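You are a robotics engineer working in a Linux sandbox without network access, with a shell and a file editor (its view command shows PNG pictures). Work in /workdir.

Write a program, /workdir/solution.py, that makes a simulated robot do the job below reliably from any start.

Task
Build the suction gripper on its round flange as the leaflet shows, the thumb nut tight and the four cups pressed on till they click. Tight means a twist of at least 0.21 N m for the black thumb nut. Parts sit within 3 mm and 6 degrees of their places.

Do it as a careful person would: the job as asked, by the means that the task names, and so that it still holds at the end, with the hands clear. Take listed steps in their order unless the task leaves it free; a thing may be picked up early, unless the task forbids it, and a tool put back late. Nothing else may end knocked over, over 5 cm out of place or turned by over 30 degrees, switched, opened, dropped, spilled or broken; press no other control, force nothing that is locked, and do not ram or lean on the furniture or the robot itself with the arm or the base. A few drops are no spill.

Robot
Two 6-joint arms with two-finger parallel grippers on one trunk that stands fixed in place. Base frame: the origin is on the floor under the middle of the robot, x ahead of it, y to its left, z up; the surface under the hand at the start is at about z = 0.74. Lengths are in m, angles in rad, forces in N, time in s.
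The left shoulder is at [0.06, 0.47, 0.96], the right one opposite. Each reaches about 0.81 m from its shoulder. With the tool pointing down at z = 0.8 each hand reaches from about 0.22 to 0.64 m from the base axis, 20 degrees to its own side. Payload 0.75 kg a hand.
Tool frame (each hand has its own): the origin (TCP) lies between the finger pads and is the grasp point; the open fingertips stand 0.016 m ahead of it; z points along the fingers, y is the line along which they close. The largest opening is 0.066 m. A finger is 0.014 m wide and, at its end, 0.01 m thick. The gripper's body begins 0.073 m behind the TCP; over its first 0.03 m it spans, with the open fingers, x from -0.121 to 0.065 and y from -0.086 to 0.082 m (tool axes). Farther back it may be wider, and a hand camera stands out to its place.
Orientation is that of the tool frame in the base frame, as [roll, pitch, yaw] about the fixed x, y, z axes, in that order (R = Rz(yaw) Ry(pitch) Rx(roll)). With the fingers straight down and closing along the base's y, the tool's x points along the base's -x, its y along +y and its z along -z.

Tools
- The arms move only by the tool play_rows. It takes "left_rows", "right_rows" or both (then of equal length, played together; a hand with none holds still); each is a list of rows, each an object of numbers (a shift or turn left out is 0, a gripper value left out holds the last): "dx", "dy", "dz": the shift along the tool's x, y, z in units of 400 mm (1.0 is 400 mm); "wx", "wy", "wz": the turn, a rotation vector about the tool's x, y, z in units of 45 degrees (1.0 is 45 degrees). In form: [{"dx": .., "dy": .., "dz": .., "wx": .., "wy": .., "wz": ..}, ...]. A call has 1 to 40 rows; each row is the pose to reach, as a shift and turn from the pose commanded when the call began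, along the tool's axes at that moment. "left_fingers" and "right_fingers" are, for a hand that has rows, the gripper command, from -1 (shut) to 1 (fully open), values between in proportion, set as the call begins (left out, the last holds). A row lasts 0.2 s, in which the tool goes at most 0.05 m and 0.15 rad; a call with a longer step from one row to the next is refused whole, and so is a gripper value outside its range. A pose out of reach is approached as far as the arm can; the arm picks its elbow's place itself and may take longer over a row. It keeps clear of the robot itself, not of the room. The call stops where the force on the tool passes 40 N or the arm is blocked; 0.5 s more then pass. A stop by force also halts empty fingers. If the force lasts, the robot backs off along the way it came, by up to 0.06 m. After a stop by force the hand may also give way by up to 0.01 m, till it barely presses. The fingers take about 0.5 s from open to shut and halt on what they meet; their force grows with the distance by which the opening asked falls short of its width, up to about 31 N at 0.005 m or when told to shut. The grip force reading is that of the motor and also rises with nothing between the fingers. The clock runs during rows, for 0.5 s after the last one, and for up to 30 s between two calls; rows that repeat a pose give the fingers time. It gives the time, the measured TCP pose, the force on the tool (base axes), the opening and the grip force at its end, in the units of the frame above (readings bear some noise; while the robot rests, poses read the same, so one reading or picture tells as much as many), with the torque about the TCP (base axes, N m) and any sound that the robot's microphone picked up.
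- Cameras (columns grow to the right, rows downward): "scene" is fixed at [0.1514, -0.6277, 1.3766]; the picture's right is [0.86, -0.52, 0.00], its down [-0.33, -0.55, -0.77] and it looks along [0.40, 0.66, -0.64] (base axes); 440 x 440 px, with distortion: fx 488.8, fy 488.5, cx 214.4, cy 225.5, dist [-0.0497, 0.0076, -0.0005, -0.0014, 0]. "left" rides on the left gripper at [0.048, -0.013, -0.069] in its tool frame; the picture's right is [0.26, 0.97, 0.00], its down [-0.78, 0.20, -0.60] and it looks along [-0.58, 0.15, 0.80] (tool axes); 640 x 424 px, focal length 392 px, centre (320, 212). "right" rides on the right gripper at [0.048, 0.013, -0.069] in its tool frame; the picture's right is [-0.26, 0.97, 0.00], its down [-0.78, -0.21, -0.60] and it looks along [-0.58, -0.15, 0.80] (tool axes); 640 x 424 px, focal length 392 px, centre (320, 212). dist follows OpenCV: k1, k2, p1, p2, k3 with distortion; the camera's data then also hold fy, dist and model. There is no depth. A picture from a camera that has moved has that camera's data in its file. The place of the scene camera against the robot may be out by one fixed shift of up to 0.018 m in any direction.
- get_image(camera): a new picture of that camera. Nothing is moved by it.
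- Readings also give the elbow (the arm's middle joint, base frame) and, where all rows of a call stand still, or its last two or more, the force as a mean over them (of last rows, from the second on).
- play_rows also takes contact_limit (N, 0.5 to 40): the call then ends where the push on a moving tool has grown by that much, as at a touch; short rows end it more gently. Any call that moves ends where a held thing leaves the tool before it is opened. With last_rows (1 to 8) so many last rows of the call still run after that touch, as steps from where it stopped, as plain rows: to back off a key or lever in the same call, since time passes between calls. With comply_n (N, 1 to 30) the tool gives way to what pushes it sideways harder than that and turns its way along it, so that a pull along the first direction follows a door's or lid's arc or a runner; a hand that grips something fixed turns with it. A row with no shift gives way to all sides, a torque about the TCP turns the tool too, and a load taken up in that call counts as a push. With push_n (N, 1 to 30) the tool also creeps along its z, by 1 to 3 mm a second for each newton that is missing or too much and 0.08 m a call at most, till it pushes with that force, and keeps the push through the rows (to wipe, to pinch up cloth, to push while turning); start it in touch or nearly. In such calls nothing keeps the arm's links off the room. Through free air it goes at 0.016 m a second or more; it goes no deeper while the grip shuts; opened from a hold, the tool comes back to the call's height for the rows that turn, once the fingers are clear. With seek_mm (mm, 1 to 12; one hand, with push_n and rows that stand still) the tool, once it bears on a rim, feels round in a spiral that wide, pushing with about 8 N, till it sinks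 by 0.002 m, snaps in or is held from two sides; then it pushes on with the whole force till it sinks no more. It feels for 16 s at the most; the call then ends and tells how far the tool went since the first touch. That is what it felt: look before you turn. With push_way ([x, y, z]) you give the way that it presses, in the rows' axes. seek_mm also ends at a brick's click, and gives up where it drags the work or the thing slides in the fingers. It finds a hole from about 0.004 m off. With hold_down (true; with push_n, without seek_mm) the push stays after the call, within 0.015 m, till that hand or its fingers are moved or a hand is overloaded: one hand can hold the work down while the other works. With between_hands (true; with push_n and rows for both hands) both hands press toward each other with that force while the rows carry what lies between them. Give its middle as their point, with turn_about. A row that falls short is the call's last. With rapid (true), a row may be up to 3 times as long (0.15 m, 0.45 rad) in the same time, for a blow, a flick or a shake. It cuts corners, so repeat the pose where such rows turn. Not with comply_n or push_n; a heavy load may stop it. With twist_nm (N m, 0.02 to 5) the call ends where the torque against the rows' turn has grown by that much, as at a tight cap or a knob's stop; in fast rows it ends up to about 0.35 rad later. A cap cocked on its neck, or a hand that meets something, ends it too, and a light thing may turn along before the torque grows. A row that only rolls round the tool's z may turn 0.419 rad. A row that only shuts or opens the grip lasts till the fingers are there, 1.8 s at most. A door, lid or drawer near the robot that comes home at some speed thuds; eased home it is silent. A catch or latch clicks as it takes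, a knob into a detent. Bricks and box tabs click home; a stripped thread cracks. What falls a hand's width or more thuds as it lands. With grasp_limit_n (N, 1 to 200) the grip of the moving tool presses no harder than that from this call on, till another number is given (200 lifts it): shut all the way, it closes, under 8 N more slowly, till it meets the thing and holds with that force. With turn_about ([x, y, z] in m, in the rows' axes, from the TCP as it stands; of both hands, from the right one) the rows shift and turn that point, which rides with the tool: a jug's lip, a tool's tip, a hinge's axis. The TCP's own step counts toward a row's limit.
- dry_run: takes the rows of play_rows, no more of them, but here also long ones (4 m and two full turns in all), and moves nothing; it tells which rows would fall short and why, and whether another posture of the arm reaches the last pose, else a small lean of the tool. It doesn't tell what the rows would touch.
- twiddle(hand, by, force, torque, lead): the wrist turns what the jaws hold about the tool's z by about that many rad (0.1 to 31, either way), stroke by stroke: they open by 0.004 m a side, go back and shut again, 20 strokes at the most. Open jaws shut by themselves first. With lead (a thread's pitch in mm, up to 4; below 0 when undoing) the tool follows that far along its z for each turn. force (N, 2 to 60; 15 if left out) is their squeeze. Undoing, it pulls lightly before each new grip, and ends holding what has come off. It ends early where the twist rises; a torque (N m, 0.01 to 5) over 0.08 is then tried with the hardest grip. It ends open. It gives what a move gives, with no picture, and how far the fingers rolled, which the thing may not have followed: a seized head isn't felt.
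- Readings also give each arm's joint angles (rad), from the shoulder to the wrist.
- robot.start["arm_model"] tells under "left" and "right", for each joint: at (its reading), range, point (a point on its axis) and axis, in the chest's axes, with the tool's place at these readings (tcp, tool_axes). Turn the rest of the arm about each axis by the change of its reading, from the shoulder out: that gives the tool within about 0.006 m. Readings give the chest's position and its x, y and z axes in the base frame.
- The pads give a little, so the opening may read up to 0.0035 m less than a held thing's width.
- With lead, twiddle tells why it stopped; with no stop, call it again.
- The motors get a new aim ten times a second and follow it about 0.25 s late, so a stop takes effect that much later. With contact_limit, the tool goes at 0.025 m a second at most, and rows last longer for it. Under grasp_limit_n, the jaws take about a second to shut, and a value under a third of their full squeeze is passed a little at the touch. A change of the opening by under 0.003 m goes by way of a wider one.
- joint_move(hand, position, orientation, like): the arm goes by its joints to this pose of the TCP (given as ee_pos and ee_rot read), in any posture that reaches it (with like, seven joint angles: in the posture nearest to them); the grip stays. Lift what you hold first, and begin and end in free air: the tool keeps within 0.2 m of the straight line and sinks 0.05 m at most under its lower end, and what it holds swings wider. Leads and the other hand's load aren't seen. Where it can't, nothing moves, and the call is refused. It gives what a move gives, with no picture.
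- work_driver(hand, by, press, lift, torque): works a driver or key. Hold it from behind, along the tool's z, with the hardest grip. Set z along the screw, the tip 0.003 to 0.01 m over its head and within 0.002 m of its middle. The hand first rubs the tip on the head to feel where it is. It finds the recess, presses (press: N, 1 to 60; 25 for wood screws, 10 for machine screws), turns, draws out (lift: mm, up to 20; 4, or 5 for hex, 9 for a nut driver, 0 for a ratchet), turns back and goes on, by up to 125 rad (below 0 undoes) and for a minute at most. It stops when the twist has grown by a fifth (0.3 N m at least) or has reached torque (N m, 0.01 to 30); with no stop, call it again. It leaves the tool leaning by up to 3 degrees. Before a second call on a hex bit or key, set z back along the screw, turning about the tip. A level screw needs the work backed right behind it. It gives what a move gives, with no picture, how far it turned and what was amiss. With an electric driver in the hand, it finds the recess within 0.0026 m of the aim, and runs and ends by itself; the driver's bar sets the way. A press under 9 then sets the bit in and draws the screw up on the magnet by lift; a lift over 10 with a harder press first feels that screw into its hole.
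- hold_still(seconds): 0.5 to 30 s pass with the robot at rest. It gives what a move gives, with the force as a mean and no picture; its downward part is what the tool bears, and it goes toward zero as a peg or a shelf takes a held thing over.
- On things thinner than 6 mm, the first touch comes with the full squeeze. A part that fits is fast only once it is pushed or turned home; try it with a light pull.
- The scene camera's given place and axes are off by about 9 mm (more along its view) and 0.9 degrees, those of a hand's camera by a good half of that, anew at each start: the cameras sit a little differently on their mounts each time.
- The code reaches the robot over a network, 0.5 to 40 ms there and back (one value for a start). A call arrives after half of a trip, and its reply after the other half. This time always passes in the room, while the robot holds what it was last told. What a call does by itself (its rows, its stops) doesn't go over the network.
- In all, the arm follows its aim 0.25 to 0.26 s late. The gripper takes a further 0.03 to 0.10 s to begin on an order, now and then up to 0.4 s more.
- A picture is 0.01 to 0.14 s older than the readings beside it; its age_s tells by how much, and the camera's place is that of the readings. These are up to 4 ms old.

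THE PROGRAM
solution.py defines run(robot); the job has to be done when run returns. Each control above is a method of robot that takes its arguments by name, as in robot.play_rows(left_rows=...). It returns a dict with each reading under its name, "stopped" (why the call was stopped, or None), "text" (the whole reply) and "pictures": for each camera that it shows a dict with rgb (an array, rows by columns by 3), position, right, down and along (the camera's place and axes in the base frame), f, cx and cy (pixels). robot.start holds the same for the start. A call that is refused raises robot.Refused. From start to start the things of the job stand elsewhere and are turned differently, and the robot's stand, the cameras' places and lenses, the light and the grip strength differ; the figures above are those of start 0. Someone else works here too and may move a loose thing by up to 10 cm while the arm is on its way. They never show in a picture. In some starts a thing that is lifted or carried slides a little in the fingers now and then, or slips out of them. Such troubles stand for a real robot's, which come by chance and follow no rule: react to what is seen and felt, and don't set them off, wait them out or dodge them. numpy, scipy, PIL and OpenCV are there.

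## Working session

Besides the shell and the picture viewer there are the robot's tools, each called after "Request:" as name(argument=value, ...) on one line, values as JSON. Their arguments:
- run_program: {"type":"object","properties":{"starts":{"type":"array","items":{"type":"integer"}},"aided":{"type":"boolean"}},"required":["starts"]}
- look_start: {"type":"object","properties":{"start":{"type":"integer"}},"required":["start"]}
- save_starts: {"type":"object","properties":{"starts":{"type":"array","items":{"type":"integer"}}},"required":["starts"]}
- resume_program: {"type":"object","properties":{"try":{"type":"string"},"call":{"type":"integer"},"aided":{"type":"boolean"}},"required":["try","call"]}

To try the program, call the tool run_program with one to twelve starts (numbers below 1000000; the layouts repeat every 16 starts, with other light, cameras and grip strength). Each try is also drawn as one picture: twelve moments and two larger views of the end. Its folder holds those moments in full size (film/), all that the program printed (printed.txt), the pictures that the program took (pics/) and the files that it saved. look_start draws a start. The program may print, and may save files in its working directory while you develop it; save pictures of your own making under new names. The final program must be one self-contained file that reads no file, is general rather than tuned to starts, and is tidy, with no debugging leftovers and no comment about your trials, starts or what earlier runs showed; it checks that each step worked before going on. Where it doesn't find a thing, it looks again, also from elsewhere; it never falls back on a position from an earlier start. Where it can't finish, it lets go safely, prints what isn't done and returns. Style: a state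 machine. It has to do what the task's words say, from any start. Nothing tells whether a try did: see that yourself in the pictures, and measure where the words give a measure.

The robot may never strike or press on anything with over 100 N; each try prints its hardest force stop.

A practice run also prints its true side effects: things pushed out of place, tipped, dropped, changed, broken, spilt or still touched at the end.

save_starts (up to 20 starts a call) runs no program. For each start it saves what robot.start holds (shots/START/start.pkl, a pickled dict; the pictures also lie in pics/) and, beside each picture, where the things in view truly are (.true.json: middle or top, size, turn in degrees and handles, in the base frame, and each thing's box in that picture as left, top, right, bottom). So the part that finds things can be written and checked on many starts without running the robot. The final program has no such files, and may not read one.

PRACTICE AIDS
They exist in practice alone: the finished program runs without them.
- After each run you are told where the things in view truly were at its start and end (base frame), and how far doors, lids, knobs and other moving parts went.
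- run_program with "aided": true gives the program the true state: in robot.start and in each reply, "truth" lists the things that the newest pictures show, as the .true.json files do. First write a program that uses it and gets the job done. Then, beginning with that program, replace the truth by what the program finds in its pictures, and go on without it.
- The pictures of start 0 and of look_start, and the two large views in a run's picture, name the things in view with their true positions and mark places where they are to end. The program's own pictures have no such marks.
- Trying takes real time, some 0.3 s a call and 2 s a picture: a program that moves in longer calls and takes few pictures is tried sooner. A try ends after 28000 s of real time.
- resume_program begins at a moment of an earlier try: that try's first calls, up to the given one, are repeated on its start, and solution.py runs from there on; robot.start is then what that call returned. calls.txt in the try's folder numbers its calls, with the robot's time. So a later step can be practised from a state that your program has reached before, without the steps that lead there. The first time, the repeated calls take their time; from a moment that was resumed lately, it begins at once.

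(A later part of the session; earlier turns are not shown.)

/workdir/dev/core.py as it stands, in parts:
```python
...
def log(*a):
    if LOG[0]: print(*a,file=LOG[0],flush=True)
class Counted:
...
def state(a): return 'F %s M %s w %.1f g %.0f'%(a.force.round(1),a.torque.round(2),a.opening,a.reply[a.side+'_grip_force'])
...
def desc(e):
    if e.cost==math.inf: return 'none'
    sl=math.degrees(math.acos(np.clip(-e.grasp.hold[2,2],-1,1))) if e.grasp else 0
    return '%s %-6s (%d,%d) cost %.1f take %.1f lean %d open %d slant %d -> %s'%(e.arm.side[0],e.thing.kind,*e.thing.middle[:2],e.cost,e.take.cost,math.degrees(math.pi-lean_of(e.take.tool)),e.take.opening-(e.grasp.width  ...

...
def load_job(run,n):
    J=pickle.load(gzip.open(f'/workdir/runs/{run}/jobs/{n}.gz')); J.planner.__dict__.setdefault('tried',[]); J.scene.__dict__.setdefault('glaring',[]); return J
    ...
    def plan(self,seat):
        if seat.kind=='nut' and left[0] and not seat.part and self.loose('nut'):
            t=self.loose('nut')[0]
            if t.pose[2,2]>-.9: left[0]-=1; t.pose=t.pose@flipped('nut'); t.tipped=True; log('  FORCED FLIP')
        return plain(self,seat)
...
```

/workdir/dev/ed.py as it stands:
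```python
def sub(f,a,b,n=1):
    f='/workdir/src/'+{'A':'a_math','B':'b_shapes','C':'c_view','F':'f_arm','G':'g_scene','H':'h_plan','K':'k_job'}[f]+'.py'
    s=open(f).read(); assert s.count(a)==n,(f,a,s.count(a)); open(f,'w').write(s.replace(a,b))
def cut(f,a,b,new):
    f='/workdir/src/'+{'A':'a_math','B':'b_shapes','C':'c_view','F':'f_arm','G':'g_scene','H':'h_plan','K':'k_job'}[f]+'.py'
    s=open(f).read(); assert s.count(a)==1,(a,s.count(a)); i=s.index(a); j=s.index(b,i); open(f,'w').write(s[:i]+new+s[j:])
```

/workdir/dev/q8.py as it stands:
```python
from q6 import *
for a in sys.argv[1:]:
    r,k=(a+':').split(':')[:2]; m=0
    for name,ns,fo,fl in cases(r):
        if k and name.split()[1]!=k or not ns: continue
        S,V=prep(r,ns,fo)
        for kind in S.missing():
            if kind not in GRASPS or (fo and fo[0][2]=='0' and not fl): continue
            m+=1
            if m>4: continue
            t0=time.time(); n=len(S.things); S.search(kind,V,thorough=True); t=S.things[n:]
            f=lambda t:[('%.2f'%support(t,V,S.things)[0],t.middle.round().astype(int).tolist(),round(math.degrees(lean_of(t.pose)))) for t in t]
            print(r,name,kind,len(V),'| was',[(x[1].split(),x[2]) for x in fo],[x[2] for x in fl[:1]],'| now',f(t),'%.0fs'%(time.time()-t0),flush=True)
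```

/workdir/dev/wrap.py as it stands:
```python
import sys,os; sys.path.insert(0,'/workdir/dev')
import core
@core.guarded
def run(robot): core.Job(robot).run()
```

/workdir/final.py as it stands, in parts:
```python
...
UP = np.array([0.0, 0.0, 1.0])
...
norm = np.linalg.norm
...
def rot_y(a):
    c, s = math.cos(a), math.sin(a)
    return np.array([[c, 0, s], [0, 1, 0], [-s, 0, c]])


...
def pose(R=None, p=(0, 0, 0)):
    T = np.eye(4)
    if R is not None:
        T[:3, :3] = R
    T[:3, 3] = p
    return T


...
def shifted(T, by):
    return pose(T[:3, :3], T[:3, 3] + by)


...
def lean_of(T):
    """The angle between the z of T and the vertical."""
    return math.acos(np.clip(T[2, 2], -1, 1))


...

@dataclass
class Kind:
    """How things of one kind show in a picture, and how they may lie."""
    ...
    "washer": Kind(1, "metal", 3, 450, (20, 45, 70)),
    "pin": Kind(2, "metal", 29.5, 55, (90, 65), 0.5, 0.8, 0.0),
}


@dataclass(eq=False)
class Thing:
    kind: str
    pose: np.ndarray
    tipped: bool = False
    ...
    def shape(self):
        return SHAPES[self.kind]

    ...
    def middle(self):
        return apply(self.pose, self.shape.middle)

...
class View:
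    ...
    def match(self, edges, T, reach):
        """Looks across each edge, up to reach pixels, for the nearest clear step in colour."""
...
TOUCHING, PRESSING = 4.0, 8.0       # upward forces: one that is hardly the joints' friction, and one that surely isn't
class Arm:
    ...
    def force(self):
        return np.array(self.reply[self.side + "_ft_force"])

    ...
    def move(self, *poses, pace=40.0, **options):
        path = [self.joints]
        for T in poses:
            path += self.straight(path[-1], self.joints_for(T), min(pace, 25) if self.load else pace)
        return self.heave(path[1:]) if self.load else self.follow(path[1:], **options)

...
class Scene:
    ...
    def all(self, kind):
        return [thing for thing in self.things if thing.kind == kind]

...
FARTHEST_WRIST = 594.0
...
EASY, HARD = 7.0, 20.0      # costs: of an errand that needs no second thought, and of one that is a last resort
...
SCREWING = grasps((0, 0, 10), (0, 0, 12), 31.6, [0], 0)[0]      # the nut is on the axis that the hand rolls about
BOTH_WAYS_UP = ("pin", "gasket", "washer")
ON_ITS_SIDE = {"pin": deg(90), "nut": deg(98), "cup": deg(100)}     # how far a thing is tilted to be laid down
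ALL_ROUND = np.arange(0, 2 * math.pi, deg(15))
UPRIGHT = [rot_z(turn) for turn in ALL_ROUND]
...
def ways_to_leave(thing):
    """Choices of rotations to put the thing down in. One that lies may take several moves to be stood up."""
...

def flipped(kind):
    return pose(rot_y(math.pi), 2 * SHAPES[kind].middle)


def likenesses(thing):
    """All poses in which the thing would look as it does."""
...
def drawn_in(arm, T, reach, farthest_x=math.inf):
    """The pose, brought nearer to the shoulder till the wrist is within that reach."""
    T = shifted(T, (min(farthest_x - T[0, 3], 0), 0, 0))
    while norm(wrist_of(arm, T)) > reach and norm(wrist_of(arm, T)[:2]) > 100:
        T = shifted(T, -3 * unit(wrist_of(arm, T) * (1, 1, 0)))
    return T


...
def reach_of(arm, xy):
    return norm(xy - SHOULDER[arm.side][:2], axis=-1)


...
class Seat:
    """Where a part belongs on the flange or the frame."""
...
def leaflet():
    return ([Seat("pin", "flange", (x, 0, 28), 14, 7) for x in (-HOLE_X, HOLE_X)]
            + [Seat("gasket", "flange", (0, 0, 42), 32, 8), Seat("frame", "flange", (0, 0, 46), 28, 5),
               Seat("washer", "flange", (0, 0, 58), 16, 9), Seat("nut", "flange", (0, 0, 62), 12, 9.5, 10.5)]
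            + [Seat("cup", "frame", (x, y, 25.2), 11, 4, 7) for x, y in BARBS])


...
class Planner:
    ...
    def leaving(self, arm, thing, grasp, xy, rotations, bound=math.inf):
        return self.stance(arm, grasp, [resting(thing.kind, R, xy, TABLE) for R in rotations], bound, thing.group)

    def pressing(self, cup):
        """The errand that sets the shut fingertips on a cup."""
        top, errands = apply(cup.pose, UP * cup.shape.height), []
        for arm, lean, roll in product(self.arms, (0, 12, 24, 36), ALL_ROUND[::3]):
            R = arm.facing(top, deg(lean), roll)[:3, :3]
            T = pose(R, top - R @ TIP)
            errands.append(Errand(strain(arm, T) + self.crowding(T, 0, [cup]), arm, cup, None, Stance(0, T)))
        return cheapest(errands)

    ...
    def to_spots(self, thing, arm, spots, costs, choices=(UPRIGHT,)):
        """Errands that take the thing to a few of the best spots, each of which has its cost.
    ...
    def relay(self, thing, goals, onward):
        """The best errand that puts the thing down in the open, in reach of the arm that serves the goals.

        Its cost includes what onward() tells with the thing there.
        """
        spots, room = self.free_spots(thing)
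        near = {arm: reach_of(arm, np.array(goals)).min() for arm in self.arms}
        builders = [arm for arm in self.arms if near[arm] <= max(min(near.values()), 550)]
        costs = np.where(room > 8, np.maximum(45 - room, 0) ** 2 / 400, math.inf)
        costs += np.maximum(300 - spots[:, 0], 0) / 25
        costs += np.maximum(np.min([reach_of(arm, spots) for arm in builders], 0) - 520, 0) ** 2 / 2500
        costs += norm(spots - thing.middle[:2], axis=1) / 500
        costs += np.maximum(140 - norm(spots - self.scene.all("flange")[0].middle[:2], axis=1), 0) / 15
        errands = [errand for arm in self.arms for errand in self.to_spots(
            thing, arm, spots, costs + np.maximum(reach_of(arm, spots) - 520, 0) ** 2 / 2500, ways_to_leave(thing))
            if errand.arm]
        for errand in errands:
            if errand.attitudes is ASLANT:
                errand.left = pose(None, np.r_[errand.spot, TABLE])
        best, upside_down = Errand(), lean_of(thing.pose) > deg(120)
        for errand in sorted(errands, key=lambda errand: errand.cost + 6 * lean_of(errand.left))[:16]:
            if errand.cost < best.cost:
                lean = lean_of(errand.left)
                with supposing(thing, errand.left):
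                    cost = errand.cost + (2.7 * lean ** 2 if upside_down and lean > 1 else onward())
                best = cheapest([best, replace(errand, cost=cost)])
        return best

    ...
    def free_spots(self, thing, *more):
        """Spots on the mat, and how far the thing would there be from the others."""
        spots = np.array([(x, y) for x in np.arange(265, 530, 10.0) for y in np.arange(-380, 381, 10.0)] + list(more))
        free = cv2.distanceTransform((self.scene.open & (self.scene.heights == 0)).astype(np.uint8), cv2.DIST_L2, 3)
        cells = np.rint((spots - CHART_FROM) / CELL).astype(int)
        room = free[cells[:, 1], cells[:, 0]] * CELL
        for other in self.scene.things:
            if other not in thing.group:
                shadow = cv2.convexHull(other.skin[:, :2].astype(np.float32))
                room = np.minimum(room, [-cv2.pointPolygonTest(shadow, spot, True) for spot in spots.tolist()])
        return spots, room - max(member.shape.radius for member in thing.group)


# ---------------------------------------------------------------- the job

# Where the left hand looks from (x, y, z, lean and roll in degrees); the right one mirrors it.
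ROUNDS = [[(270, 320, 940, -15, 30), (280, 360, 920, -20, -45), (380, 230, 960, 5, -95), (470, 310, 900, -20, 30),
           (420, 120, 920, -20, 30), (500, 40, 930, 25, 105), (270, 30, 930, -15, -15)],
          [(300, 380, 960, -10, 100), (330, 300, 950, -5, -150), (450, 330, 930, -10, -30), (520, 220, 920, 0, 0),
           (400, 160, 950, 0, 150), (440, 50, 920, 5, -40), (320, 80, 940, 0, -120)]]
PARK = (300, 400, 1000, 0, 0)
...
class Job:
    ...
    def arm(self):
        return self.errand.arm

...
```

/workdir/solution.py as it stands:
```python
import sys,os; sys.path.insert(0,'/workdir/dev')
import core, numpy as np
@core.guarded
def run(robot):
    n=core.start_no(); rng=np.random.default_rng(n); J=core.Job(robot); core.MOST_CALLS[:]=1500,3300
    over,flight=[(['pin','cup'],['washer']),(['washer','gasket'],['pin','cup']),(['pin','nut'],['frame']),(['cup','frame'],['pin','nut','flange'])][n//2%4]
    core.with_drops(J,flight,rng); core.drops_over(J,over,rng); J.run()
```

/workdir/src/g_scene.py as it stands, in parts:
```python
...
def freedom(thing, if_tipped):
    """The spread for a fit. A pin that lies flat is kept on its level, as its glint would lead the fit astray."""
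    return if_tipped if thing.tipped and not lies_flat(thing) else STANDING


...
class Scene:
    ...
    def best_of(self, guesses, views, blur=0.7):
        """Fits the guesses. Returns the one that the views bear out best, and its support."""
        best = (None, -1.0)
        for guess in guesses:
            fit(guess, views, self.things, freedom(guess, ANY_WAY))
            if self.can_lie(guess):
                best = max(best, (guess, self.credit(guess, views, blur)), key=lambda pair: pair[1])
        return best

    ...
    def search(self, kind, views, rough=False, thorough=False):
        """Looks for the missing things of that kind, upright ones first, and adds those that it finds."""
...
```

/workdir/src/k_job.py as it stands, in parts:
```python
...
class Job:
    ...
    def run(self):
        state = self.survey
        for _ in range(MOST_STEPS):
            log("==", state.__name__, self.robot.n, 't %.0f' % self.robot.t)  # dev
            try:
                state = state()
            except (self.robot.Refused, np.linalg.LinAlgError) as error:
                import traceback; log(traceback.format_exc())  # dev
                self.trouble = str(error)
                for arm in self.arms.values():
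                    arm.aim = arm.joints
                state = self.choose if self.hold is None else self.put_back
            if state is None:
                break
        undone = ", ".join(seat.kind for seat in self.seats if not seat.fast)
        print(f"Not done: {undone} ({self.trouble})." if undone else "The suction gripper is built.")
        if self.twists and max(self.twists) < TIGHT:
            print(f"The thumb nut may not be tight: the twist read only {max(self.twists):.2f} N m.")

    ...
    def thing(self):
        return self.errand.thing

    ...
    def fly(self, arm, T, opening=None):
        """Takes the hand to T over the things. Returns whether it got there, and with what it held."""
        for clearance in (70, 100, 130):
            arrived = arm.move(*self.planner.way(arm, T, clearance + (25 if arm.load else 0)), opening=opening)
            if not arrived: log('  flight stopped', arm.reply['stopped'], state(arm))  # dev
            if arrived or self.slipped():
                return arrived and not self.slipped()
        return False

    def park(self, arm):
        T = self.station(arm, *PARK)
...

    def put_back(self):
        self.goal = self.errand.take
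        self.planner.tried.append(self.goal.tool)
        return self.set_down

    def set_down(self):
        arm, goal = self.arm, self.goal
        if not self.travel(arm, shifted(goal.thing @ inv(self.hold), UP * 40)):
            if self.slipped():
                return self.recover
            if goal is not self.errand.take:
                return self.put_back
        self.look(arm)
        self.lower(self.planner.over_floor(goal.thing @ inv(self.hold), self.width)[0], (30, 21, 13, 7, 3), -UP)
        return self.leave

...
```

```bash
cd /workdir/dev; export OMP_NUM_THREADS=1 OPENBLAS_NUM_THREADS=1; cat > _e.py <<'E'
from ed import *
sub('H','''BOTH_WAYS_UP = ("pin", "gasket", "washer")
''','')
sub('H','''def flipped(kind):
    return pose(rot_y(math.pi), 2 * SHAPES[kind].middle)


''','')
sub('B','''    "pin": Kind(2, "metal", 29.5, 55, (90, 65), 0.5, 0.8, 0.0),
}
''','''    "pin": Kind(2, "metal", 29.5, 55, (90, 65), 0.5, 0.8, 0.0),
}
BOTH_WAYS_UP = ("pin", "gasket", "washer")


def flipped(kind):
    return pose(rot_y(math.pi), 2 * SHAPES[kind].middle)
''')
sub('G','''        for guess in guesses:
            fit(guess, views, self.things, freedom(guess, ANY_WAY))
''','''        for guess in guesses:
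            if guess.kind in BOTH_WAYS_UP and guess.pose[2, 2] < -0.3:
                guess.pose = guess.pose @ flipped(guess.kind)
            fit(guess, views, self.things, freedom(guess, ANY_WAY))
''')
E
python3 _e.py; cd ..; grep "FORCED\|errand\|found\|seen F\|shut\|slipped\|set down\|in hand\|== put" runs/034_start1033/log.txt | cut -c1-120 | sed 's/  */ /g' | awk '/FORCED/{c++} c==1' | head -52; echo; grep "FORCED\|errand\|found\|seen F\|shut\|slipped\|set down\|stopped\|== put" runs/034_start1036/log.txt | cut -c1-120 | sed 's/  */ /g' | awk '/FORCED/{c++} c==3' | head -24; grep -B3 -A3 "force" runs/034_start1036/replies.txt | grep -i -B2 "stopped" | cut -c1-300 | head;  cd dev; timeout 200 python3 -u q8.py 034_start1034 | head -4
```

```text
 FORCED DROP pin [447. 130. 826.] off [ 18. -33. 58.]
 slipped F [-0.1 0.3 -0.2] M [-0.01 -0.01 -0.05] w 0.0 g 19
 found pin [461.8 124. 753.5] lean 90
 errand r pin (528,-411) cost 4.2 take 0.2 lean 7 open 16 slant 7 -> [305. 40.] 0
 shut [ 0. 0.7 -0.3] F [ 2.6 0.4 -1. ] M [ 0.01 0.09 -0.03] w 6.7 g 24
 in hand [-0.448 0.024 -0.394 -0.002 -0.001 -0. ] w 6.7
 in hand [-0.42 0.035 -0.412 -0. -0.005 -0. ] w 6.7
 set down True [ 0.2 -0.4 0. ] sup 0.70
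 errand l pin (305,39) cost 0.2 take 0.2 lean 0 open 16 slant 0 -> seat
 shut [ 1.3 -0.9 -0. ] F [ 2.8 -3.8 1.7] M [0.02 0.03 0. ] w 6.9 g 24
 in hand [-1.676 0.013 0.036 -0.002 -0.018 -0. ] w 6.9
 in hand [-1.633 -0.017 0.011 0.001 0.01 -0. ] w 6.9
 in hand [-1.682 0.007 -0.026 0. -0.004 0. ] w 6.9
 in hand [-1.753 -0.038 0.135 0.002 -0.002 0. ] w 6.9
 errand l pin (461,124) cost 19.8 take 5.7 lean 0 open 6 slant 90 -> [325. 220.] 90
 shut [ 0.3 -0. -0.4] F [ 2.2 -2.8 3.1] M [0.13 0.12 0.01] w 6.9 g 24
 in hand [ 0.43 -0.005 -0.619 0. 0.031 0.005] w 6.9
 in hand [ 0.352 0.072 -0.164 0. -0.017 -0.002] w 6.9
 set down True [ 0.1 -0.8 0. ] sup 0.54
 found pin [325.2 218.3 743.9] lean 90
 errand l pin (325,218) cost 11.6 take 5.4 lean 45 open 16 slant 45 -> seat
 shut [ 0.5 -0.6 0.2] F [1.4 0.1 0.7] M [-0.02 0.06 -0.05] w 6.8 g 24
 in hand [-0.624 -0.001 0.763 0.003 0.015 0.002] w 6.8
 in hand [-0.539 -0.022 0.718 0. 0.019 0. ] w 6.8
 in hand [-0.565 -0.054 0.677 0.002 0.012 0.002] w 6.8
 in hand [-0.797 -0.023 0.307 -0. -0.064 -0. ] w 6.7
 in hand [-0.738 -0.004 0.444 -0.001 -0.049 -0.001] w 6.7
 in hand [-0.729 -0.058 0.412 0.001 -0.051 0.001] w 6.7
 in hand [-0.728 0.004 0.289 -0.001 -0.061 -0.001] w 6.6
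 in hand [-0.74 0.006 0.433 -0.001 -0.056 -0.001] w 7.0
 in hand [-0.79 -0.038 0.432 0.001 -0.064 0.001] w 7.0
 in hand [-0.748 0.023 0.164 -0.001 -0.082 -0.002] w 7.0
 in hand [-0.741 -0.014 0.211 -0. -0.08 -0. ] w 6.8
 in hand [-0.775 -0.055 0.26 0.001 -0.082 0.001] w 6.8
 in hand [-0.716 0.095 0.289 -0.003 -0.096 -0.003] w 7.0
== put_back 341 t 587
 in hand [-0.502 -0.041 0.792 0.001 -0.018 0.001] w 7.0
 set down True [-0.4 -0.7 0. ] sup 0.49
 found pin [324.2 218.2 743.9] lean 90
 errand l pin (324,218) cost 16.9 take 3.1 lean 0 open 16 slant 90 -> [305. 190.] 90
 shut [-0. -1.4 0.3] F [-0.9 1.3 -0.5] M [-0.07 -0.05 -0.01] w 6.7 g 24
 in hand [-1.514 0.046 -0.016 0. -0.035 -0.001] w 6.7
 in hand [-1.52 0.024 0.21 -0. -0.021 0.002] w 6.7
 set down True [ 0. -0.4 -0. ] sup 0.43
 found pin [305.8 190.3 743.9] lean 90
 errand l pin (305,190) cost 11.7 take 5.3 lean 44 open 16 slant 45 -> seat
 shut [-0.5 -0.5 -0.2] F [-0.8 -0.3 -0.3] M [ 0.03 -0.11 0.05] w 6.7 g 24
 in hand [ 0.071 -0.025 0.638 0. -0.024 0. ] w 6.7
 in hand [ 0.208 0.012 0.909 -0. -0.027 -0. ] w 6.7
 in hand [ 0.22 0.003 0.934 0. -0.027 0. ] w 6.7
 in hand [ 0.179 0.002 0.882 0. -0.026 0. ] w 6.7
 in hand [ 0.118 0.043 0.595 -0.001 -0.053 -0.001] w 6.9

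 FORCED DROP nut [464. 315. 829.] off [-4. 16. 27.]
 slipped F [ 1.3 -0.6 0.8] M [0.06 0.09 0.03] w 0.2 g 22
 found nut [448.2 359.8 748.8] lean 20
 errand l nut (448,359) cost 3.6 take 3.1 lean 6 open 16 slant 14 -> seat
 shut [-1.5 0.2 -0.2] F [-1. 1.1 0.2] M [-0.02 -0.08 0.02] w 31.1 g 31
== put_back 445 t 678
 set down True [0.1 0.5 1.5] sup 0.44
 found nut [448.1 359.1 747.6] lean 0
 errand l nut (448,359) cost 13.7 take 0.5 lean 0 open 0 slant 0 -> shove [-40. 0. 0.]
 found nut [422.6 351.3 753.2] lean 168
 errand l nut (422,351) cost 32.8 take 3.7 lean 5 open 16 slant 172 -> [405. 170.] 180
 shut [-2.2 1.5 -0.3] F [-2.5 1.2 -0.3] M [ 0. -0.16 0. ] w 31.0 g 31
 slipped F [-0.2 -0.4 -2.6] M [ 0. -0.05 -0.04] w 0.0 g 23
 found nut [422.3 351.7 747.4] lean 0
 errand l nut (422,351) cost 0.2 take 0.2 lean 0 open 16 slant 0 -> seat
 shut [ 1.3 -0.2 0.7] F [-1.1 0.1 0.2] M [-0.01 -0.05 -0.01] w 31.0 g 30
== put_back 536 t 871
 set down False [0. 0. 0.] sup -0.05
 found nut [431.1 336. 747.4] lean 0
 errand l nut (431,336) cost 7.8 take 7.8 lean 0 open 16 slant 0 -> seat
 shut [-0.4 -0.2 -1.1] F [-0.1 -0.5 0.4] M [ 0. 0.05 -0.03] w 31.1 g 31
 slipped F [ 0. -0.5 0.7] M [-0.06 -0.07 0.01] w 14.4 g 31
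== put_back 561 t 915
 set down False [0. 0. 0.] sup 0.03
   t: 416.9 | left_ft_force: [-0.6, 0.0, -2.8] | left_gripper_width: 0.0 | right_ft_force: [-0.3, 0.0, -0.5] | right_gripper_width: 0.0236
# 268 play_rows {'left_rows': 2}
   t: 417.6 | left_ft_force: [-4.8, 2.9, -0.5] | left_gripper_width: 0.0 | right_ft_force: [-0.8, 0.1, -0.4] | right_gripper_width: 0.0236 | stopped in row 1 (left hand): the held thing left the tool; the commanded pose is now the measured one
--
   t: 812.5 | left_ft_force: [-0.2, -0.4, -2.6] | left_gripper_width: 0.0 | right_ft_force: [-0.6, -0.2, 0.3] | right_gripper_width: 0.0236
# 497 play_rows {'left_rows': 2}
   t: 813.4 | left_ft_force: [0.5, -0.3, 0.2] | left_gripper_width: 0.0 | right_ft_force: [-0.5, -0.8, 0.1] | right_gripper_width: 0.0236 | stopped in row 2 (left hand): the held thing left the tool; the commanded pose is now the measured one
--
# 538 get_image {'camera': 'left'}
# 539 play_rows {'left_rows': 6}
034_start1034 find 66 t 160 pin 3 | was [] ['0.39'] | now [] 20s
034_start1034 find 72 t 175 pin 4 | was [(['340.8', '184.6', '786.'], '90')] ['0.44'] | now [('0.36', [340, 185, 786], 90)] 32s
034_start1034 find 163 t 382 pin 3 | was [(['343.9', '157.5', '785.9'], '90')] ['0.49'] | now [('0.42', [344, 157, 786], 90)] 33s
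034_start1034 find 241 t 541 gasket 3 | was [(['371.', '208.8', '764.3'], '47')] ['0.59'] | now [('0.58', [371, 209, 764], 47)] 32s
```

```bash
cd /workdir; awk '/errand l pin    \(325,218\)/{c=1} c' runs/034_start1033/log.txt | grep -v "snap\|refit\|heave\|so far" | cut -c1-110 | sed 's/  */ /g' | sed -n '14,75p'
```

```text
 in hand [-0.539 -0.022 0.718 0. 0.019 0. ] w 6.8
 flange True [-0.495 -0.448 0.027 -0.011] sup 0.60
 in hand [-0.565 -0.054 0.677 0.002 0.012 0.002] w 6.8
 flange True [-0.372 -0.036 -0.073 0.007] sup 0.64
== hover 255 t 446
 down 6 [-2.2 0. -2.1] fz 1.7
 down 4 [1.4 0.4 1.4] fz -0.2
 down 2.5 [-0.5 0.1 -0.3] fz 1.3
 down 2 [0.5 0.2 0.9] fz -0.8
== insert 260 t 451
 step 0 [ 0.4 0. 13. ] F [-1.7 1.2 2. ] M [ 0.05 -0.02 0.07] w 6.8 g 24 
 step 0 [ 0.6 0.1 12.6] F [-2.7 2.4 4.9] M [0.02 0.05 0.05] w 6.8 g 24 
 step 1 [ 1.3 0.6 12.4] F [-1.8 3. 6.1] M [0.05 0.05 0.08] w 6.6 g 24 
 step 2 [ 1.3 1.6 12.1] F [1. 0.6 4.5] M [0.03 0.03 0.12] w 6.6 g 24 
 step 3 [ 0.3 2.8 11.2] F [-0.6 0.5 5.3] M [-0.07 0.15 0. ] w 6.6 g 24 
 step 4 [ 0.7 3.9 10.4] F [-0.3 1.2 1.9] M [0.03 0.14 0.08] w 6.6 g 24 
 step 0 [ 0.4 0.1 10.4] F [-2.3 1.9 3.9] M [-0.03 0.19 0.03] w 6.6 g 24 
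 step 0 [ 0.7 0.2 10.3] F [-4.4 3.2 6.2] M [-0.01 0.2 0.04] w 6.6 g 24 
 step 1 [ 1.4 0.4 10.1] F [-0.8 0.9 9.4] M [ 0.01 0.18 -0.02] w 6.6 g 24 
 step 2 [ 1.7 0.5 10.2] F [-1.7 1.4 9.4] M [0. 0.22 0.09] w 6.6 g 24 
 step 3 [ 1.8 0.7 10.1] F [-1.5 1.3 8. ] M [-0.02 0.2 0.04] w 6.7 g 24 
 step 4 [ 1.6 0.6 10. ] F [-1.5 2.9 6.7] M [-0.09 0.16 -0.05] w 6.7 g 24 
== judge 272 t 480
 in hand [-0.797 -0.023 0.307 -0. -0.064 -0. ] w 6.7
 flange True [ 0.007 -1.694 -0.016 0.014] sup 0.66
 off [-0.3 -0.2 10.2]
== draw_out 273 t 480
== align 275 t 482
 in hand [-0.738 -0.004 0.444 -0.001 -0.049 -0.001] w 6.7
 flange True [-1.177 1.179 -0.035 -0.004] sup 0.75
 in hand [-0.729 -0.058 0.412 0.001 -0.051 0.001] w 6.7
 flange True [-0.119 0.145 0.014 0.019] sup 0.67
== hover 279 t 485
 down 6 [-0.2 -0. -0.9] fz 1.7
 down 4 [-0.3 0.1 -0.9] fz 1.4
== insert 282 t 488
 step 0 [ 0.9 -0.2 15.2] F [-0.3 0.9 2.4] M [ 0.04 -0.01 0.07] w 6.7 g 24 
 step 0 [ 1. 0.1 14.8] F [-2. 1.6 2.7] M [-0.01 0. 0.01] w 6.7 g 24 
 step 0 [ 1.2 0.3 14.6] F [0.1 2.1 5.2] M [-0.07 0.07 -0.06] w 6.8 g 24 
 step 1 [ 1. 0.5 14.3] F [1.2 0.8 3.8] M [-0.06 0.05 -0.04] w 6.7 g 24 
 step 0 [ 1.1 0.4 14.4] F [0. 1.2 6.1] M [0.08 0. 0.07] w 6.6 g 24 
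 step 1 [ 1.1 0.5 14.2] F [-0.1 2.3 5.2] M [-0.09 0.09 -0.1 ] w 6.6 g 24 
 step 2 [ 1.1 0.7 14.1] F [0.2 1.1 6.2] M [0.03 0.05 0.03] w 6.6 g 24 
 step 3 [ 0.8 0.9 13.8] F [-1.1 1.6 6.7] M [-0.09 0.16 -0.09] w 6.6 g 24 
 step 4 [ 2. 1.5 13.7] F [-2.1 0.5 4.6] M [-0.11 0.11 -0.1 ] w 6.6 g 24 
== judge 291 t 508
 in hand [-0.728 0.004 0.289 -0.001 -0.061 -0.001] w 6.6
 flange True [ 1.498 -0.364 0.044 -0.012] sup 0.75
 off [ 0.6 -0.1 13.7]
== draw_out 292 t 508
== align 294 t 510
 in hand [-0.74 0.006 0.433 -0.001 -0.056 -0.001] w 7.0
 flange True [-0.189 -0.194 -0.062 -0.002] sup 0.70
 in hand [-0.79 -0.038 0.432 0.001 -0.064 0.001] w 7.0
 flange True [-0.195 0.459 -0.052 0.011] sup 0.67
== hover 298 t 512
 down 6 [-0. -0.4 -1.1] fz 2.4
 down 4 [ 0.8 -0.6 0.2] fz 1.6
 down 2.5 [-0.2 0.7 -0.2] fz 2.5
 down 2 [0.1 0.2 0.1] fz 0.2
== insert 303 t 517
 step 0 [ 1.2 0.1 15.8] F [-1.4 2.7 3.3] M [0.02 0.05 0.01] w 7.0 g 24 
```

```bash
cd /workdir; awk '/FORCED DROP nut/{c=1} c' runs/034_start1036/log.txt | grep -v "snap\|refit\|heave\|so far\|carve\|    down" | cut -c1-130 | sed 's/  */ /g' | awk '/errand l nut \(422,351\) cost 0.2/{c=1} c' | head -90
```

```text
 errand l nut (422,351) cost 0.2 take 0.2 lean 0 open 16 slant 0 -> seat
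== approach 507 t 835
 seen True [-0.7 0.8 -0.1] sup 0.59
 seen True [ 0.1 -0.2 -0. ] sup 0.49
== grasp 511 t 844
 shut [ 1.3 -0.2 0.7] F [-1.1 0.1 0.2] M [-0.01 -0.05 -0.01] w 31.0 g 30
== lift 516 t 850
 in hand [ 0.746 0.026 1.396 -0.001 -0.011 -0. ] w 31.0
== aim 519 t 852
== align 519 t 852
 in hand [ 0.863 0.02 1.33 -0.002 0.014 0. ] w 30.5
 flange True [-4.152 3.178 -0.085 0.117] sup 0.78
 in hand [ 1.111 0.012 0.754 -0.001 0.044 0. ] w 30.5
 flange True [-0.195 -0.167 -0.082 0.002] sup 0.70
== hover 523 t 857
== insert 527 t 862
 step 0 [-0.9 0.2 12. ] F [-2.7 2.7 1.1] M [0. 0.06 0.05] w 30.5 g 30 
 step 0 [-0.9 0.2 8.7] F [-2.2 2.5 1.5] M [0.06 0.1 0.02] w 30.5 g 31 
 step 0 [-0.4 0.1 6.5] F [-2.9 2.8 1.1] M [0.09 0.09 0. ] w 30.5 g 30 
 step 0 [-0.1 0.1 4. ] F [-3.8 3. 1.6] M [0.12 0.1 0.02] w 30.5 g 31 
 step 0 [0.8 0.4 2.3] F [-3.3 1.1 3.2] M [ 0.07 0.18 -0.02] w 30.5 g 30 
 step 0 [ 0.3 -0. -0.1] F [-3.2 -0.1 1. ] M [ 0.06 0.04 -0.02] w 30.5 g 30 
== judge 533 t 867
 in hand [ 1.048 0.03 1.034 -0. 0.038 0. ] w 30.5
 flange True [ 0.447 -0.297 0.038 0.003] sup 0.72
 off [-0. 0.1 -0.4]
== turn_over 534 t 867
== put_back 536 t 871
== set_down 536 t 871
 in hand [ 0.975 -0.025 -0.456 0. 3.041 -0.003] w 30.6
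== leave 539 t 877
 set down False [0. 0. 0.] sup -0.05
== find 544 t 882
 found nut [431.1 336. 747.4] lean 0
== choose 550 t 893
 errand l nut (431,336) cost 7.8 take 7.8 lean 0 open 16 slant 0 -> seat
== approach 550 t 893
 seen True [-0.1 -0.3 -0. ] sup 0.42
 seen True [ 0.1 0.3 -0. ] sup 0.45
== grasp 554 t 906
 shut [-0.4 -0.2 -1.1] F [-0.1 -0.5 0.4] M [ 0. 0.05 -0.03] w 31.1 g 31
== lift 559 t 912
== recover 561 t 915
 slipped F [ 0. -0.5 0.7] M [-0.06 -0.07 0.01] w 14.4 g 31
== put_back 561 t 915
== set_down 561 t 915
 in hand [ 0.308 -0.012 -1.474 -0.001 0.017 0. ] w 14.4
== leave 564 t 917
 set down False [0. 0. 0.] sup 0.03
== find 569 t 922
 found nut [341.4 324. 747.6] lean 0
== choose 576 t 940
 errand l nut (341,323) cost 0.3 take 0.3 lean 0 open 16 slant 0 -> seat
== approach 576 t 940
 seen True [-0.6 0.4 0.1] sup 0.63
 seen True [0. 0. 0.1] sup 0.51
== grasp 580 t 948
 shut [1.3 0. 0.6] F [-0.3 0.5 -0.2] M [-0.07 -0.12 -0.01] w 30.8 g 31
== lift 585 t 954
 in hand [ 1.516 -0.061 0.308 0.001 0.011 -0. ] w 30.8
== aim 588 t 956
== align 588 t 956
 in hand [ 1.505 -0.064 0.293 0.001 0.013 -0. ] w 30.8
 flange True [-0.391 0.472 -0.043 0.004] sup 0.67
 in hand [ 1.442 -0.039 0.445 0.001 0.011 -0. ] w 30.8
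 flange True [-0.187 -0.286 0.042 -0.004] sup 0.66
== hover 592 t 960
== insert 598 t 967
 step 0 [ 0.3 0.1 11.9] F [-0.4 0.8 1.9] M [0.04 0.12 0.03] w 30.8 g 31 
 step 0 [ 0.7 -0.2 10.4] F [-0.3 0.6 1.7] M [ 0.03 0.08 -0.01] w 30.8 g 31 
 step 0 [-0.4 0.2 7.9] F [-0.3 0.6 1.2] M [-0.02 -0.06 0.01] w 30.8 g 31 
 step 0 [-0.2 0.2 6.9] F [0.6 0.4 5.4] M [-0.03 0.12 0.02] w 30.8 g 31 
== judge 602 t 970
 in hand [ 1.552 -0.072 0.296 0.001 0.012 -0. ] w 30.8
 flange True [-0.374 -0.009 -0.027 -0.002] sup 0.61
 off [0.1 0.2 7.1]
== release 603 t 970
 work [ 0.302 -0.34 -0.049 0. ] sup 0.64
 height [ 0.012 0.094 8.222 0.002 -0.002 0. ] sup 0.73
 CHECK [('nut', np.float64(8.2))]
== choose 613 t 988
 errand none
== screw 613 t 988
 flange True [-0.647 0.124 -0.085 -0.001] sup 0.69
 shut [-1.2 -0.7 -0.1] F [ 0.9 -0.1 -0.6] M [-0.07 -0.06 -0.01] w 30.1 g 31
 roll True q5 -1.36 z 823.4 F [ 3.7 -0.7 9.6] M [0.09 0.11 0.1 ] w 30.1 g 31 
 roll True q5 -0.01 z 823.3 F [ 0.2 -0.2 5.6] M [-0.15 -0.05 0.02] w 30.1 g 30 
 roll True q5 1.34 z 822.8 F [-2.6 0. 6.3] M [ 0.11 -0.27 0.05] w 30.1 g 31 
 roll True q5 2.69 z 822.5 F [-1.1 0.3 10.1] M [ 0.05 -0.04 0.01] w 30.1 g 31 
== screw 627 t 1017
```

```bash
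cd /workdir; grep -A1 "^# 53[5-9] \|^# 54[01] \|^# 56[0-4] " runs/034_start1036/replies.txt | cut -c1-330 | sed 's/| right_ft_force.*right_gripper_width: [0-9.]*//'; grep -n "snap" runs/034_start1036/log.txt | sed -n 1,400p | awk -F: '$1>0' >/dev/null; awk '/errand l nut    \(422,351\) cost 0.2/{c=1} c' runs/034_start1036/log.txt | grep "snap\|==" | head -32 | tr '\n' ' '
```

```text
# 535 play_rows {'left_rows': 4}
   t: 869.4 | left_ft_force: [-0.2, 0.2, -2.0] | left_gripper_width: 0.0305 
# 536 play_rows {'left_rows': 4}
   t: 870.7 | left_ft_force: [-0.5, -0.1, -2.5] | left_gripper_width: 0.0305 
# 537 play_rows {'left_rows': 18}
   t: 874.9 | left_ft_force: [-9.3, 4.4, 35.1] | left_gripper_width: 0.0306 
# 538 get_image {'camera': 'left'}
# 539 play_rows {'left_rows': 6}
   t: 876.7 | left_ft_force: [4.2, -1.1, -0.4] | left_gripper_width: 0.0299  | stops so far: 1, the hardest at 43 N | stopped in row 6 (left hand): the force on the tool passed its limit at 43 N (the readings are from after the stop); the commanded pose is now the 
# 540 play_rows {'left_rows': 2}
   t: 877.7 | left_ft_force: [1.8, -1.4, -2.4] | left_gripper_width: 0.0299  | stops so far: 1, the hardest at 43 N
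# 541 play_rows {'left_rows': 5, 'left_fingers': 0.4424242424242424}
   t: 879.2 | left_ft_force: [2.1, -1.8, -1.4] | left_gripper_width: 0.0472  | stops so far: 1, the hardest at 43 N
--
# 560 play_rows {'left_rows': 4}
   t: 913.2 | left_ft_force: [-1.3, 0.4, -3.2] | left_gripper_width: 0.0311  | stops so far: 1, the hardest at 43 N
# 561 play_rows {'left_rows': 3}
   t: 914.8 | left_ft_force: [0.0, -0.5, 0.7] | left_gripper_width: 0.0144  | stops so far: 1, the hardest at 43 N
# 562 play_rows {'left_rows': 2}
   t: 915.8 | left_ft_force: [-5.9, 1.8, 20.4] | left_gripper_width: 0.0144  | stops so far: 1, the hardest at 43 N
# 563 get_image {'camera': 'left'}
# 564 play_rows {'left_rows': 4}
   t: 917.3 | left_ft_force: [-12.4, 5.9, 28.2] | left_gripper_width: 0.0144  | stops so far: 1, the hardest at 43 N
== approach 507 t 835      [snap 100]      [snap 101] == grasp 511 t 844 == lift 516 t 850      [snap 102] == aim 519 t 852 == align 519 t 852      [snap 103]      [snap 104] == hover 523 t 857 == insert 527 t 862 == judge 533 t 867      [snap 105] == turn_over 534 t 867 == put_back 536 t 871 == set_down 536 t 871      [snap 106] == leave 539 t 877      [snap 107] == find 544 t 882      [snap 108]      [snap 109]      [snap 110] == choose 550 t 893      [snap job 15] == approach 550 t 893      [snap 111]      [snap 112] == grasp 554 t 906 == lift 559 t 912 == recover 561 t 915 
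```

```bash
cd /workdir; python3 - <<'E'
import re,glob
from collections import Counter
C=Counter()
for f in sorted(glob.glob('/workdir/runs/03[1-4]_start*/log.txt')+glob.glob('/workdir/runs/027_start*/log.txt')):
    r=f.split('/')[-2]
    st=[(int(m[2]),m[1]) for m in re.finditer(r'^== (\w+) (\d+)',open(f).read(),re.M)]
    L=open(f.replace('log.txt','replies.txt')).read().split('\n')
    for i,l in enumerate(L):
        m=re.match(r"# (\d+) play_rows \{'(\w+)_rows': (\d+)",l)
        if m:
            F=re.search(m[2]+r'_ft_force: \[(.*?)\]',L[i+1])
            if not F: continue
            F=[float(x) for x in F[1].split(',')]
            if F[2]>13 or abs(F[0])>15 or abs(F[1])>15:
                s=[n for k,n in st if k<int(m[1])][-1]; C[s]+=1
                if s not in('insert','tighten','screw','press'): print(r,m[1],s,m[3],F)
print(C)
E
```

```text
031_start129 278 grasp 2 [-0.1, 2.2, 14.3]
032_start1017 969 shove 3 [-3.8, 6.5, 13.3]
032_start1020 304 set_down 22 [-1.9, 2.4, 22.2]
032_start1020 306 set_down 5 [-6.9, 5.0, 18.8]
034_start1035 895 hover 2 [-1.4, 3.6, 14.0]
034_start1036 537 set_down 18 [-9.3, 4.4, 35.1]
034_start1036 562 set_down 2 [-5.9, 1.8, 20.4]
034_start1036 564 set_down 4 [-12.4, 5.9, 28.2]
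Counter({'screw': 27, 'tighten': 17, 'set_down': 5, 'insert': 2, 'grasp': 1, 'shove': 1, 'hover': 1})
```

```bash
cd /workdir/dev; export OMP_NUM_THREADS=1 OPENBLAS_NUM_THREADS=1; cat > _e.py <<'E'
from ed import *
sub('H','''Seat("pin", "flange", (x, 0, 28), 14, 7)''','''Seat("pin", "flange", (x, 0, 28), 14, 10.5)''')
sub('H','''        spots, room = self.free_spots(thing)
        near = {arm: reach_of(arm, np.array(goals)).min() for arm in self.arms}
        builders = [arm for arm in self.arms if near[arm] <= max(min(near.values()), 550)]
        costs = np.where(room > 8, np.maximum(45 - room, 0) ** 2 / 400, math.inf)
        costs += np.maximum(300 - spots[:, 0], 0) / 25
        costs += np.maximum(np.min([reach_of(arm, spots) for arm in builders], 0) - 520, 0) ** 2 / 2500
        costs += norm(spots - thing.middle[:2], axis=1) / 500
        costs += np.maximum(140 - norm(spots - self.scene.all("flange")[0].middle[:2], axis=1), 0) / 15
        errands = [errand for arm in self.arms for errand in self.to_spots(
            thing, arm, spots, costs + np.maximum(reach_of(arm, spots) - 520, 0) ** 2 / 2500, ways_to_leave(thing))
            if errand.arm]
''','''        spots, costs = self.open_spots(thing)
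        near = {arm: reach_of(arm, np.array(goals)).min() for arm in self.arms}
        costs += np.min([stretch(arm, spots) for arm in self.arms if near[arm] <= max(min(near.values()), 550)], 0)
        errands = [errand for arm in self.arms for errand in
                   self.to_spots(thing, arm, spots, costs + stretch(arm, spots), ways_to_leave(thing)) if errand.arm]
''')
sub('H','''@dataclass
class Stance:''','''def stretch(arm, spots):
    """What speaks against the arm putting a thing down at each of the spots."""
    return np.maximum(reach_of(arm, spots) - 520, 0) ** 2 / 2500


@dataclass
class Stance:''')
sub('H','''    def pressing(self, cup):''','''    def unloading(self, arm, thing, grasp, R):
        """A way to put the held thing down in the open nearby, tilted as by that rotation."""
        spots, costs = self.open_spots(thing)
        spot = spots[(costs + stretch(arm, spots)).argmin()]
        return self.leaving(arm, thing, grasp, spot, [turn @ R for turn in UPRIGHT], HARD)

    def pressing(self, cup):''')
sub('H','''        return spots, room - max(member.shape.radius for member in thing.group)
''','''        return spots, room - max(member.shape.radius for member in thing.group)

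    def open_spots(self, thing):
        """Spots on the mat, and what speaks against leaving the part at each."""
        spots, room = self.free_spots(thing)
        costs = np.where(room > 8, np.maximum(45 - room, 0) ** 2 / 400, math.inf)
        costs += np.maximum(300 - spots[:, 0], 0) / 25 + norm(spots - thing.middle[:2], axis=1) / 500
        costs += np.maximum(140 - norm(spots - self.scene.all("flange")[0].middle[:2], axis=1), 0) / 15
        return spots, costs
''')
sub('K','''    def put_back(self):
        self.goal = self.errand.take
        self.planner.tried.append(self.goal.tool)
        return self.set_down
''','''    def put_back(self):
        """Gives the errand up: the thing goes to an open spot if there is one, else to where it came from."""
        self.goal = take = self.errand.take
        self.planner.tried.append(take.tool)
        if self.thing.kind != "flange":
            grasp = replace(self.errand.grasp, hold=self.hold)
            stance = self.planner.unloading(self.arm, self.thing, grasp, take.thing[:3, :3])
            self.goal = take if stance.tool is None else stance
        return self.set_down
''')
sub('K','''            if goal is not self.errand.take:
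                return self.put_back
''','''            if goal is not self.errand.take:
                self.goal = self.errand.take
                return self.set_down
''')
sub('K','''            if not arrived: log('  flight stopped', arm.reply['stopped'], state(arm))  # dev
''','''            if not arrived: log('  flight stopped', arm.reply['stopped'], state(arm))  # dev
            if arm.force[2] > 2 * PRESSING:
                log('  flight bears', state(arm))  # dev
                arm.move(drawn_in(arm, shifted(arm.tool, UP * 40), FARTHEST_WRIST))
                return False
''')
E
python3 _e.py; cat > _t.py <<'E'
from core import *
for run,n in(('034_start1036',14),('034_start1033',5),('034_start1033',6),('033_start145',4),('033_start150',10),('033_start150',5)):
    J=load_job(run,n); seat=next(s for s in J.seats if not s.fast)
    if seat.part: continue
    e=J.errand=J.plan(seat); print(desc(e))
    if not e.grasp: continue
    J.hold=e.grasp.hold; J.scene.things.remove(e.thing); t0=time.time(); J.put_back(); g=J.goal
    print('   back', g is e.take,'%.1f'%g.cost,g.thing[:3,3].round(),round(math.degrees(lean_of(g.thing))),round(180-math.degrees(lean_of(g.tool))),g.opening,'%.1fs'%(time.time()-t0))
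E
timeout 500 python3 -u _t.py; cd ..; python3 dev/build.py
```

```text
l nut    (422,351) cost 0.2 take 0.2 lean 0 open 16 slant 0 -> seat
   back False 0.3 [345. 350. 740.] 0 0 47.6 0.1s
l pin    (325,218) cost 11.6 take 5.4 lean 45 open 16 slant 45 -> seat
   back False 8.5 [321. 205. 744.] 90 45 23.8 0.1s
l pin    (324,218) cost 16.9 take 3.1 lean 0 open 16 slant 90 -> [305. 190.] 90
   back False 6.0 [314. 230. 744.] 90 0 23.8 0.1s
l gasket (544,158) cost 4.1 take 3.0 lean 8 open 16 slant 22 -> seat
   back False 0.3 [305. -10. 749.] 14 9 49.6 0.0s
l frame  (405,88) cost 0.3 take 0.3 lean 0 open 15 slant 0 -> seat
   back False 3.2 [405.  90. 740.] 0 0 47.8 0.1s
unused: []
undefined: set()
2562 lines
```

```bash
cd /workdir/dev; cat > _e.py <<'E'
from ed import *
sub('K','''(self.robot.Refused, np.linalg.LinAlgError)''','''(self.robot.Refused, ValueError)''')
E
python3 _e.py; cd ..; python3 -c "import numpy as np; print(issubclass(np.linalg.LinAlgError,ValueError))"; python3 dev/build.py; cp dev/wrap.py solution.py; rm -rf src_035; cp -r src src_035
```

```text
True
unused: []
undefined: set()
2562 lines
```

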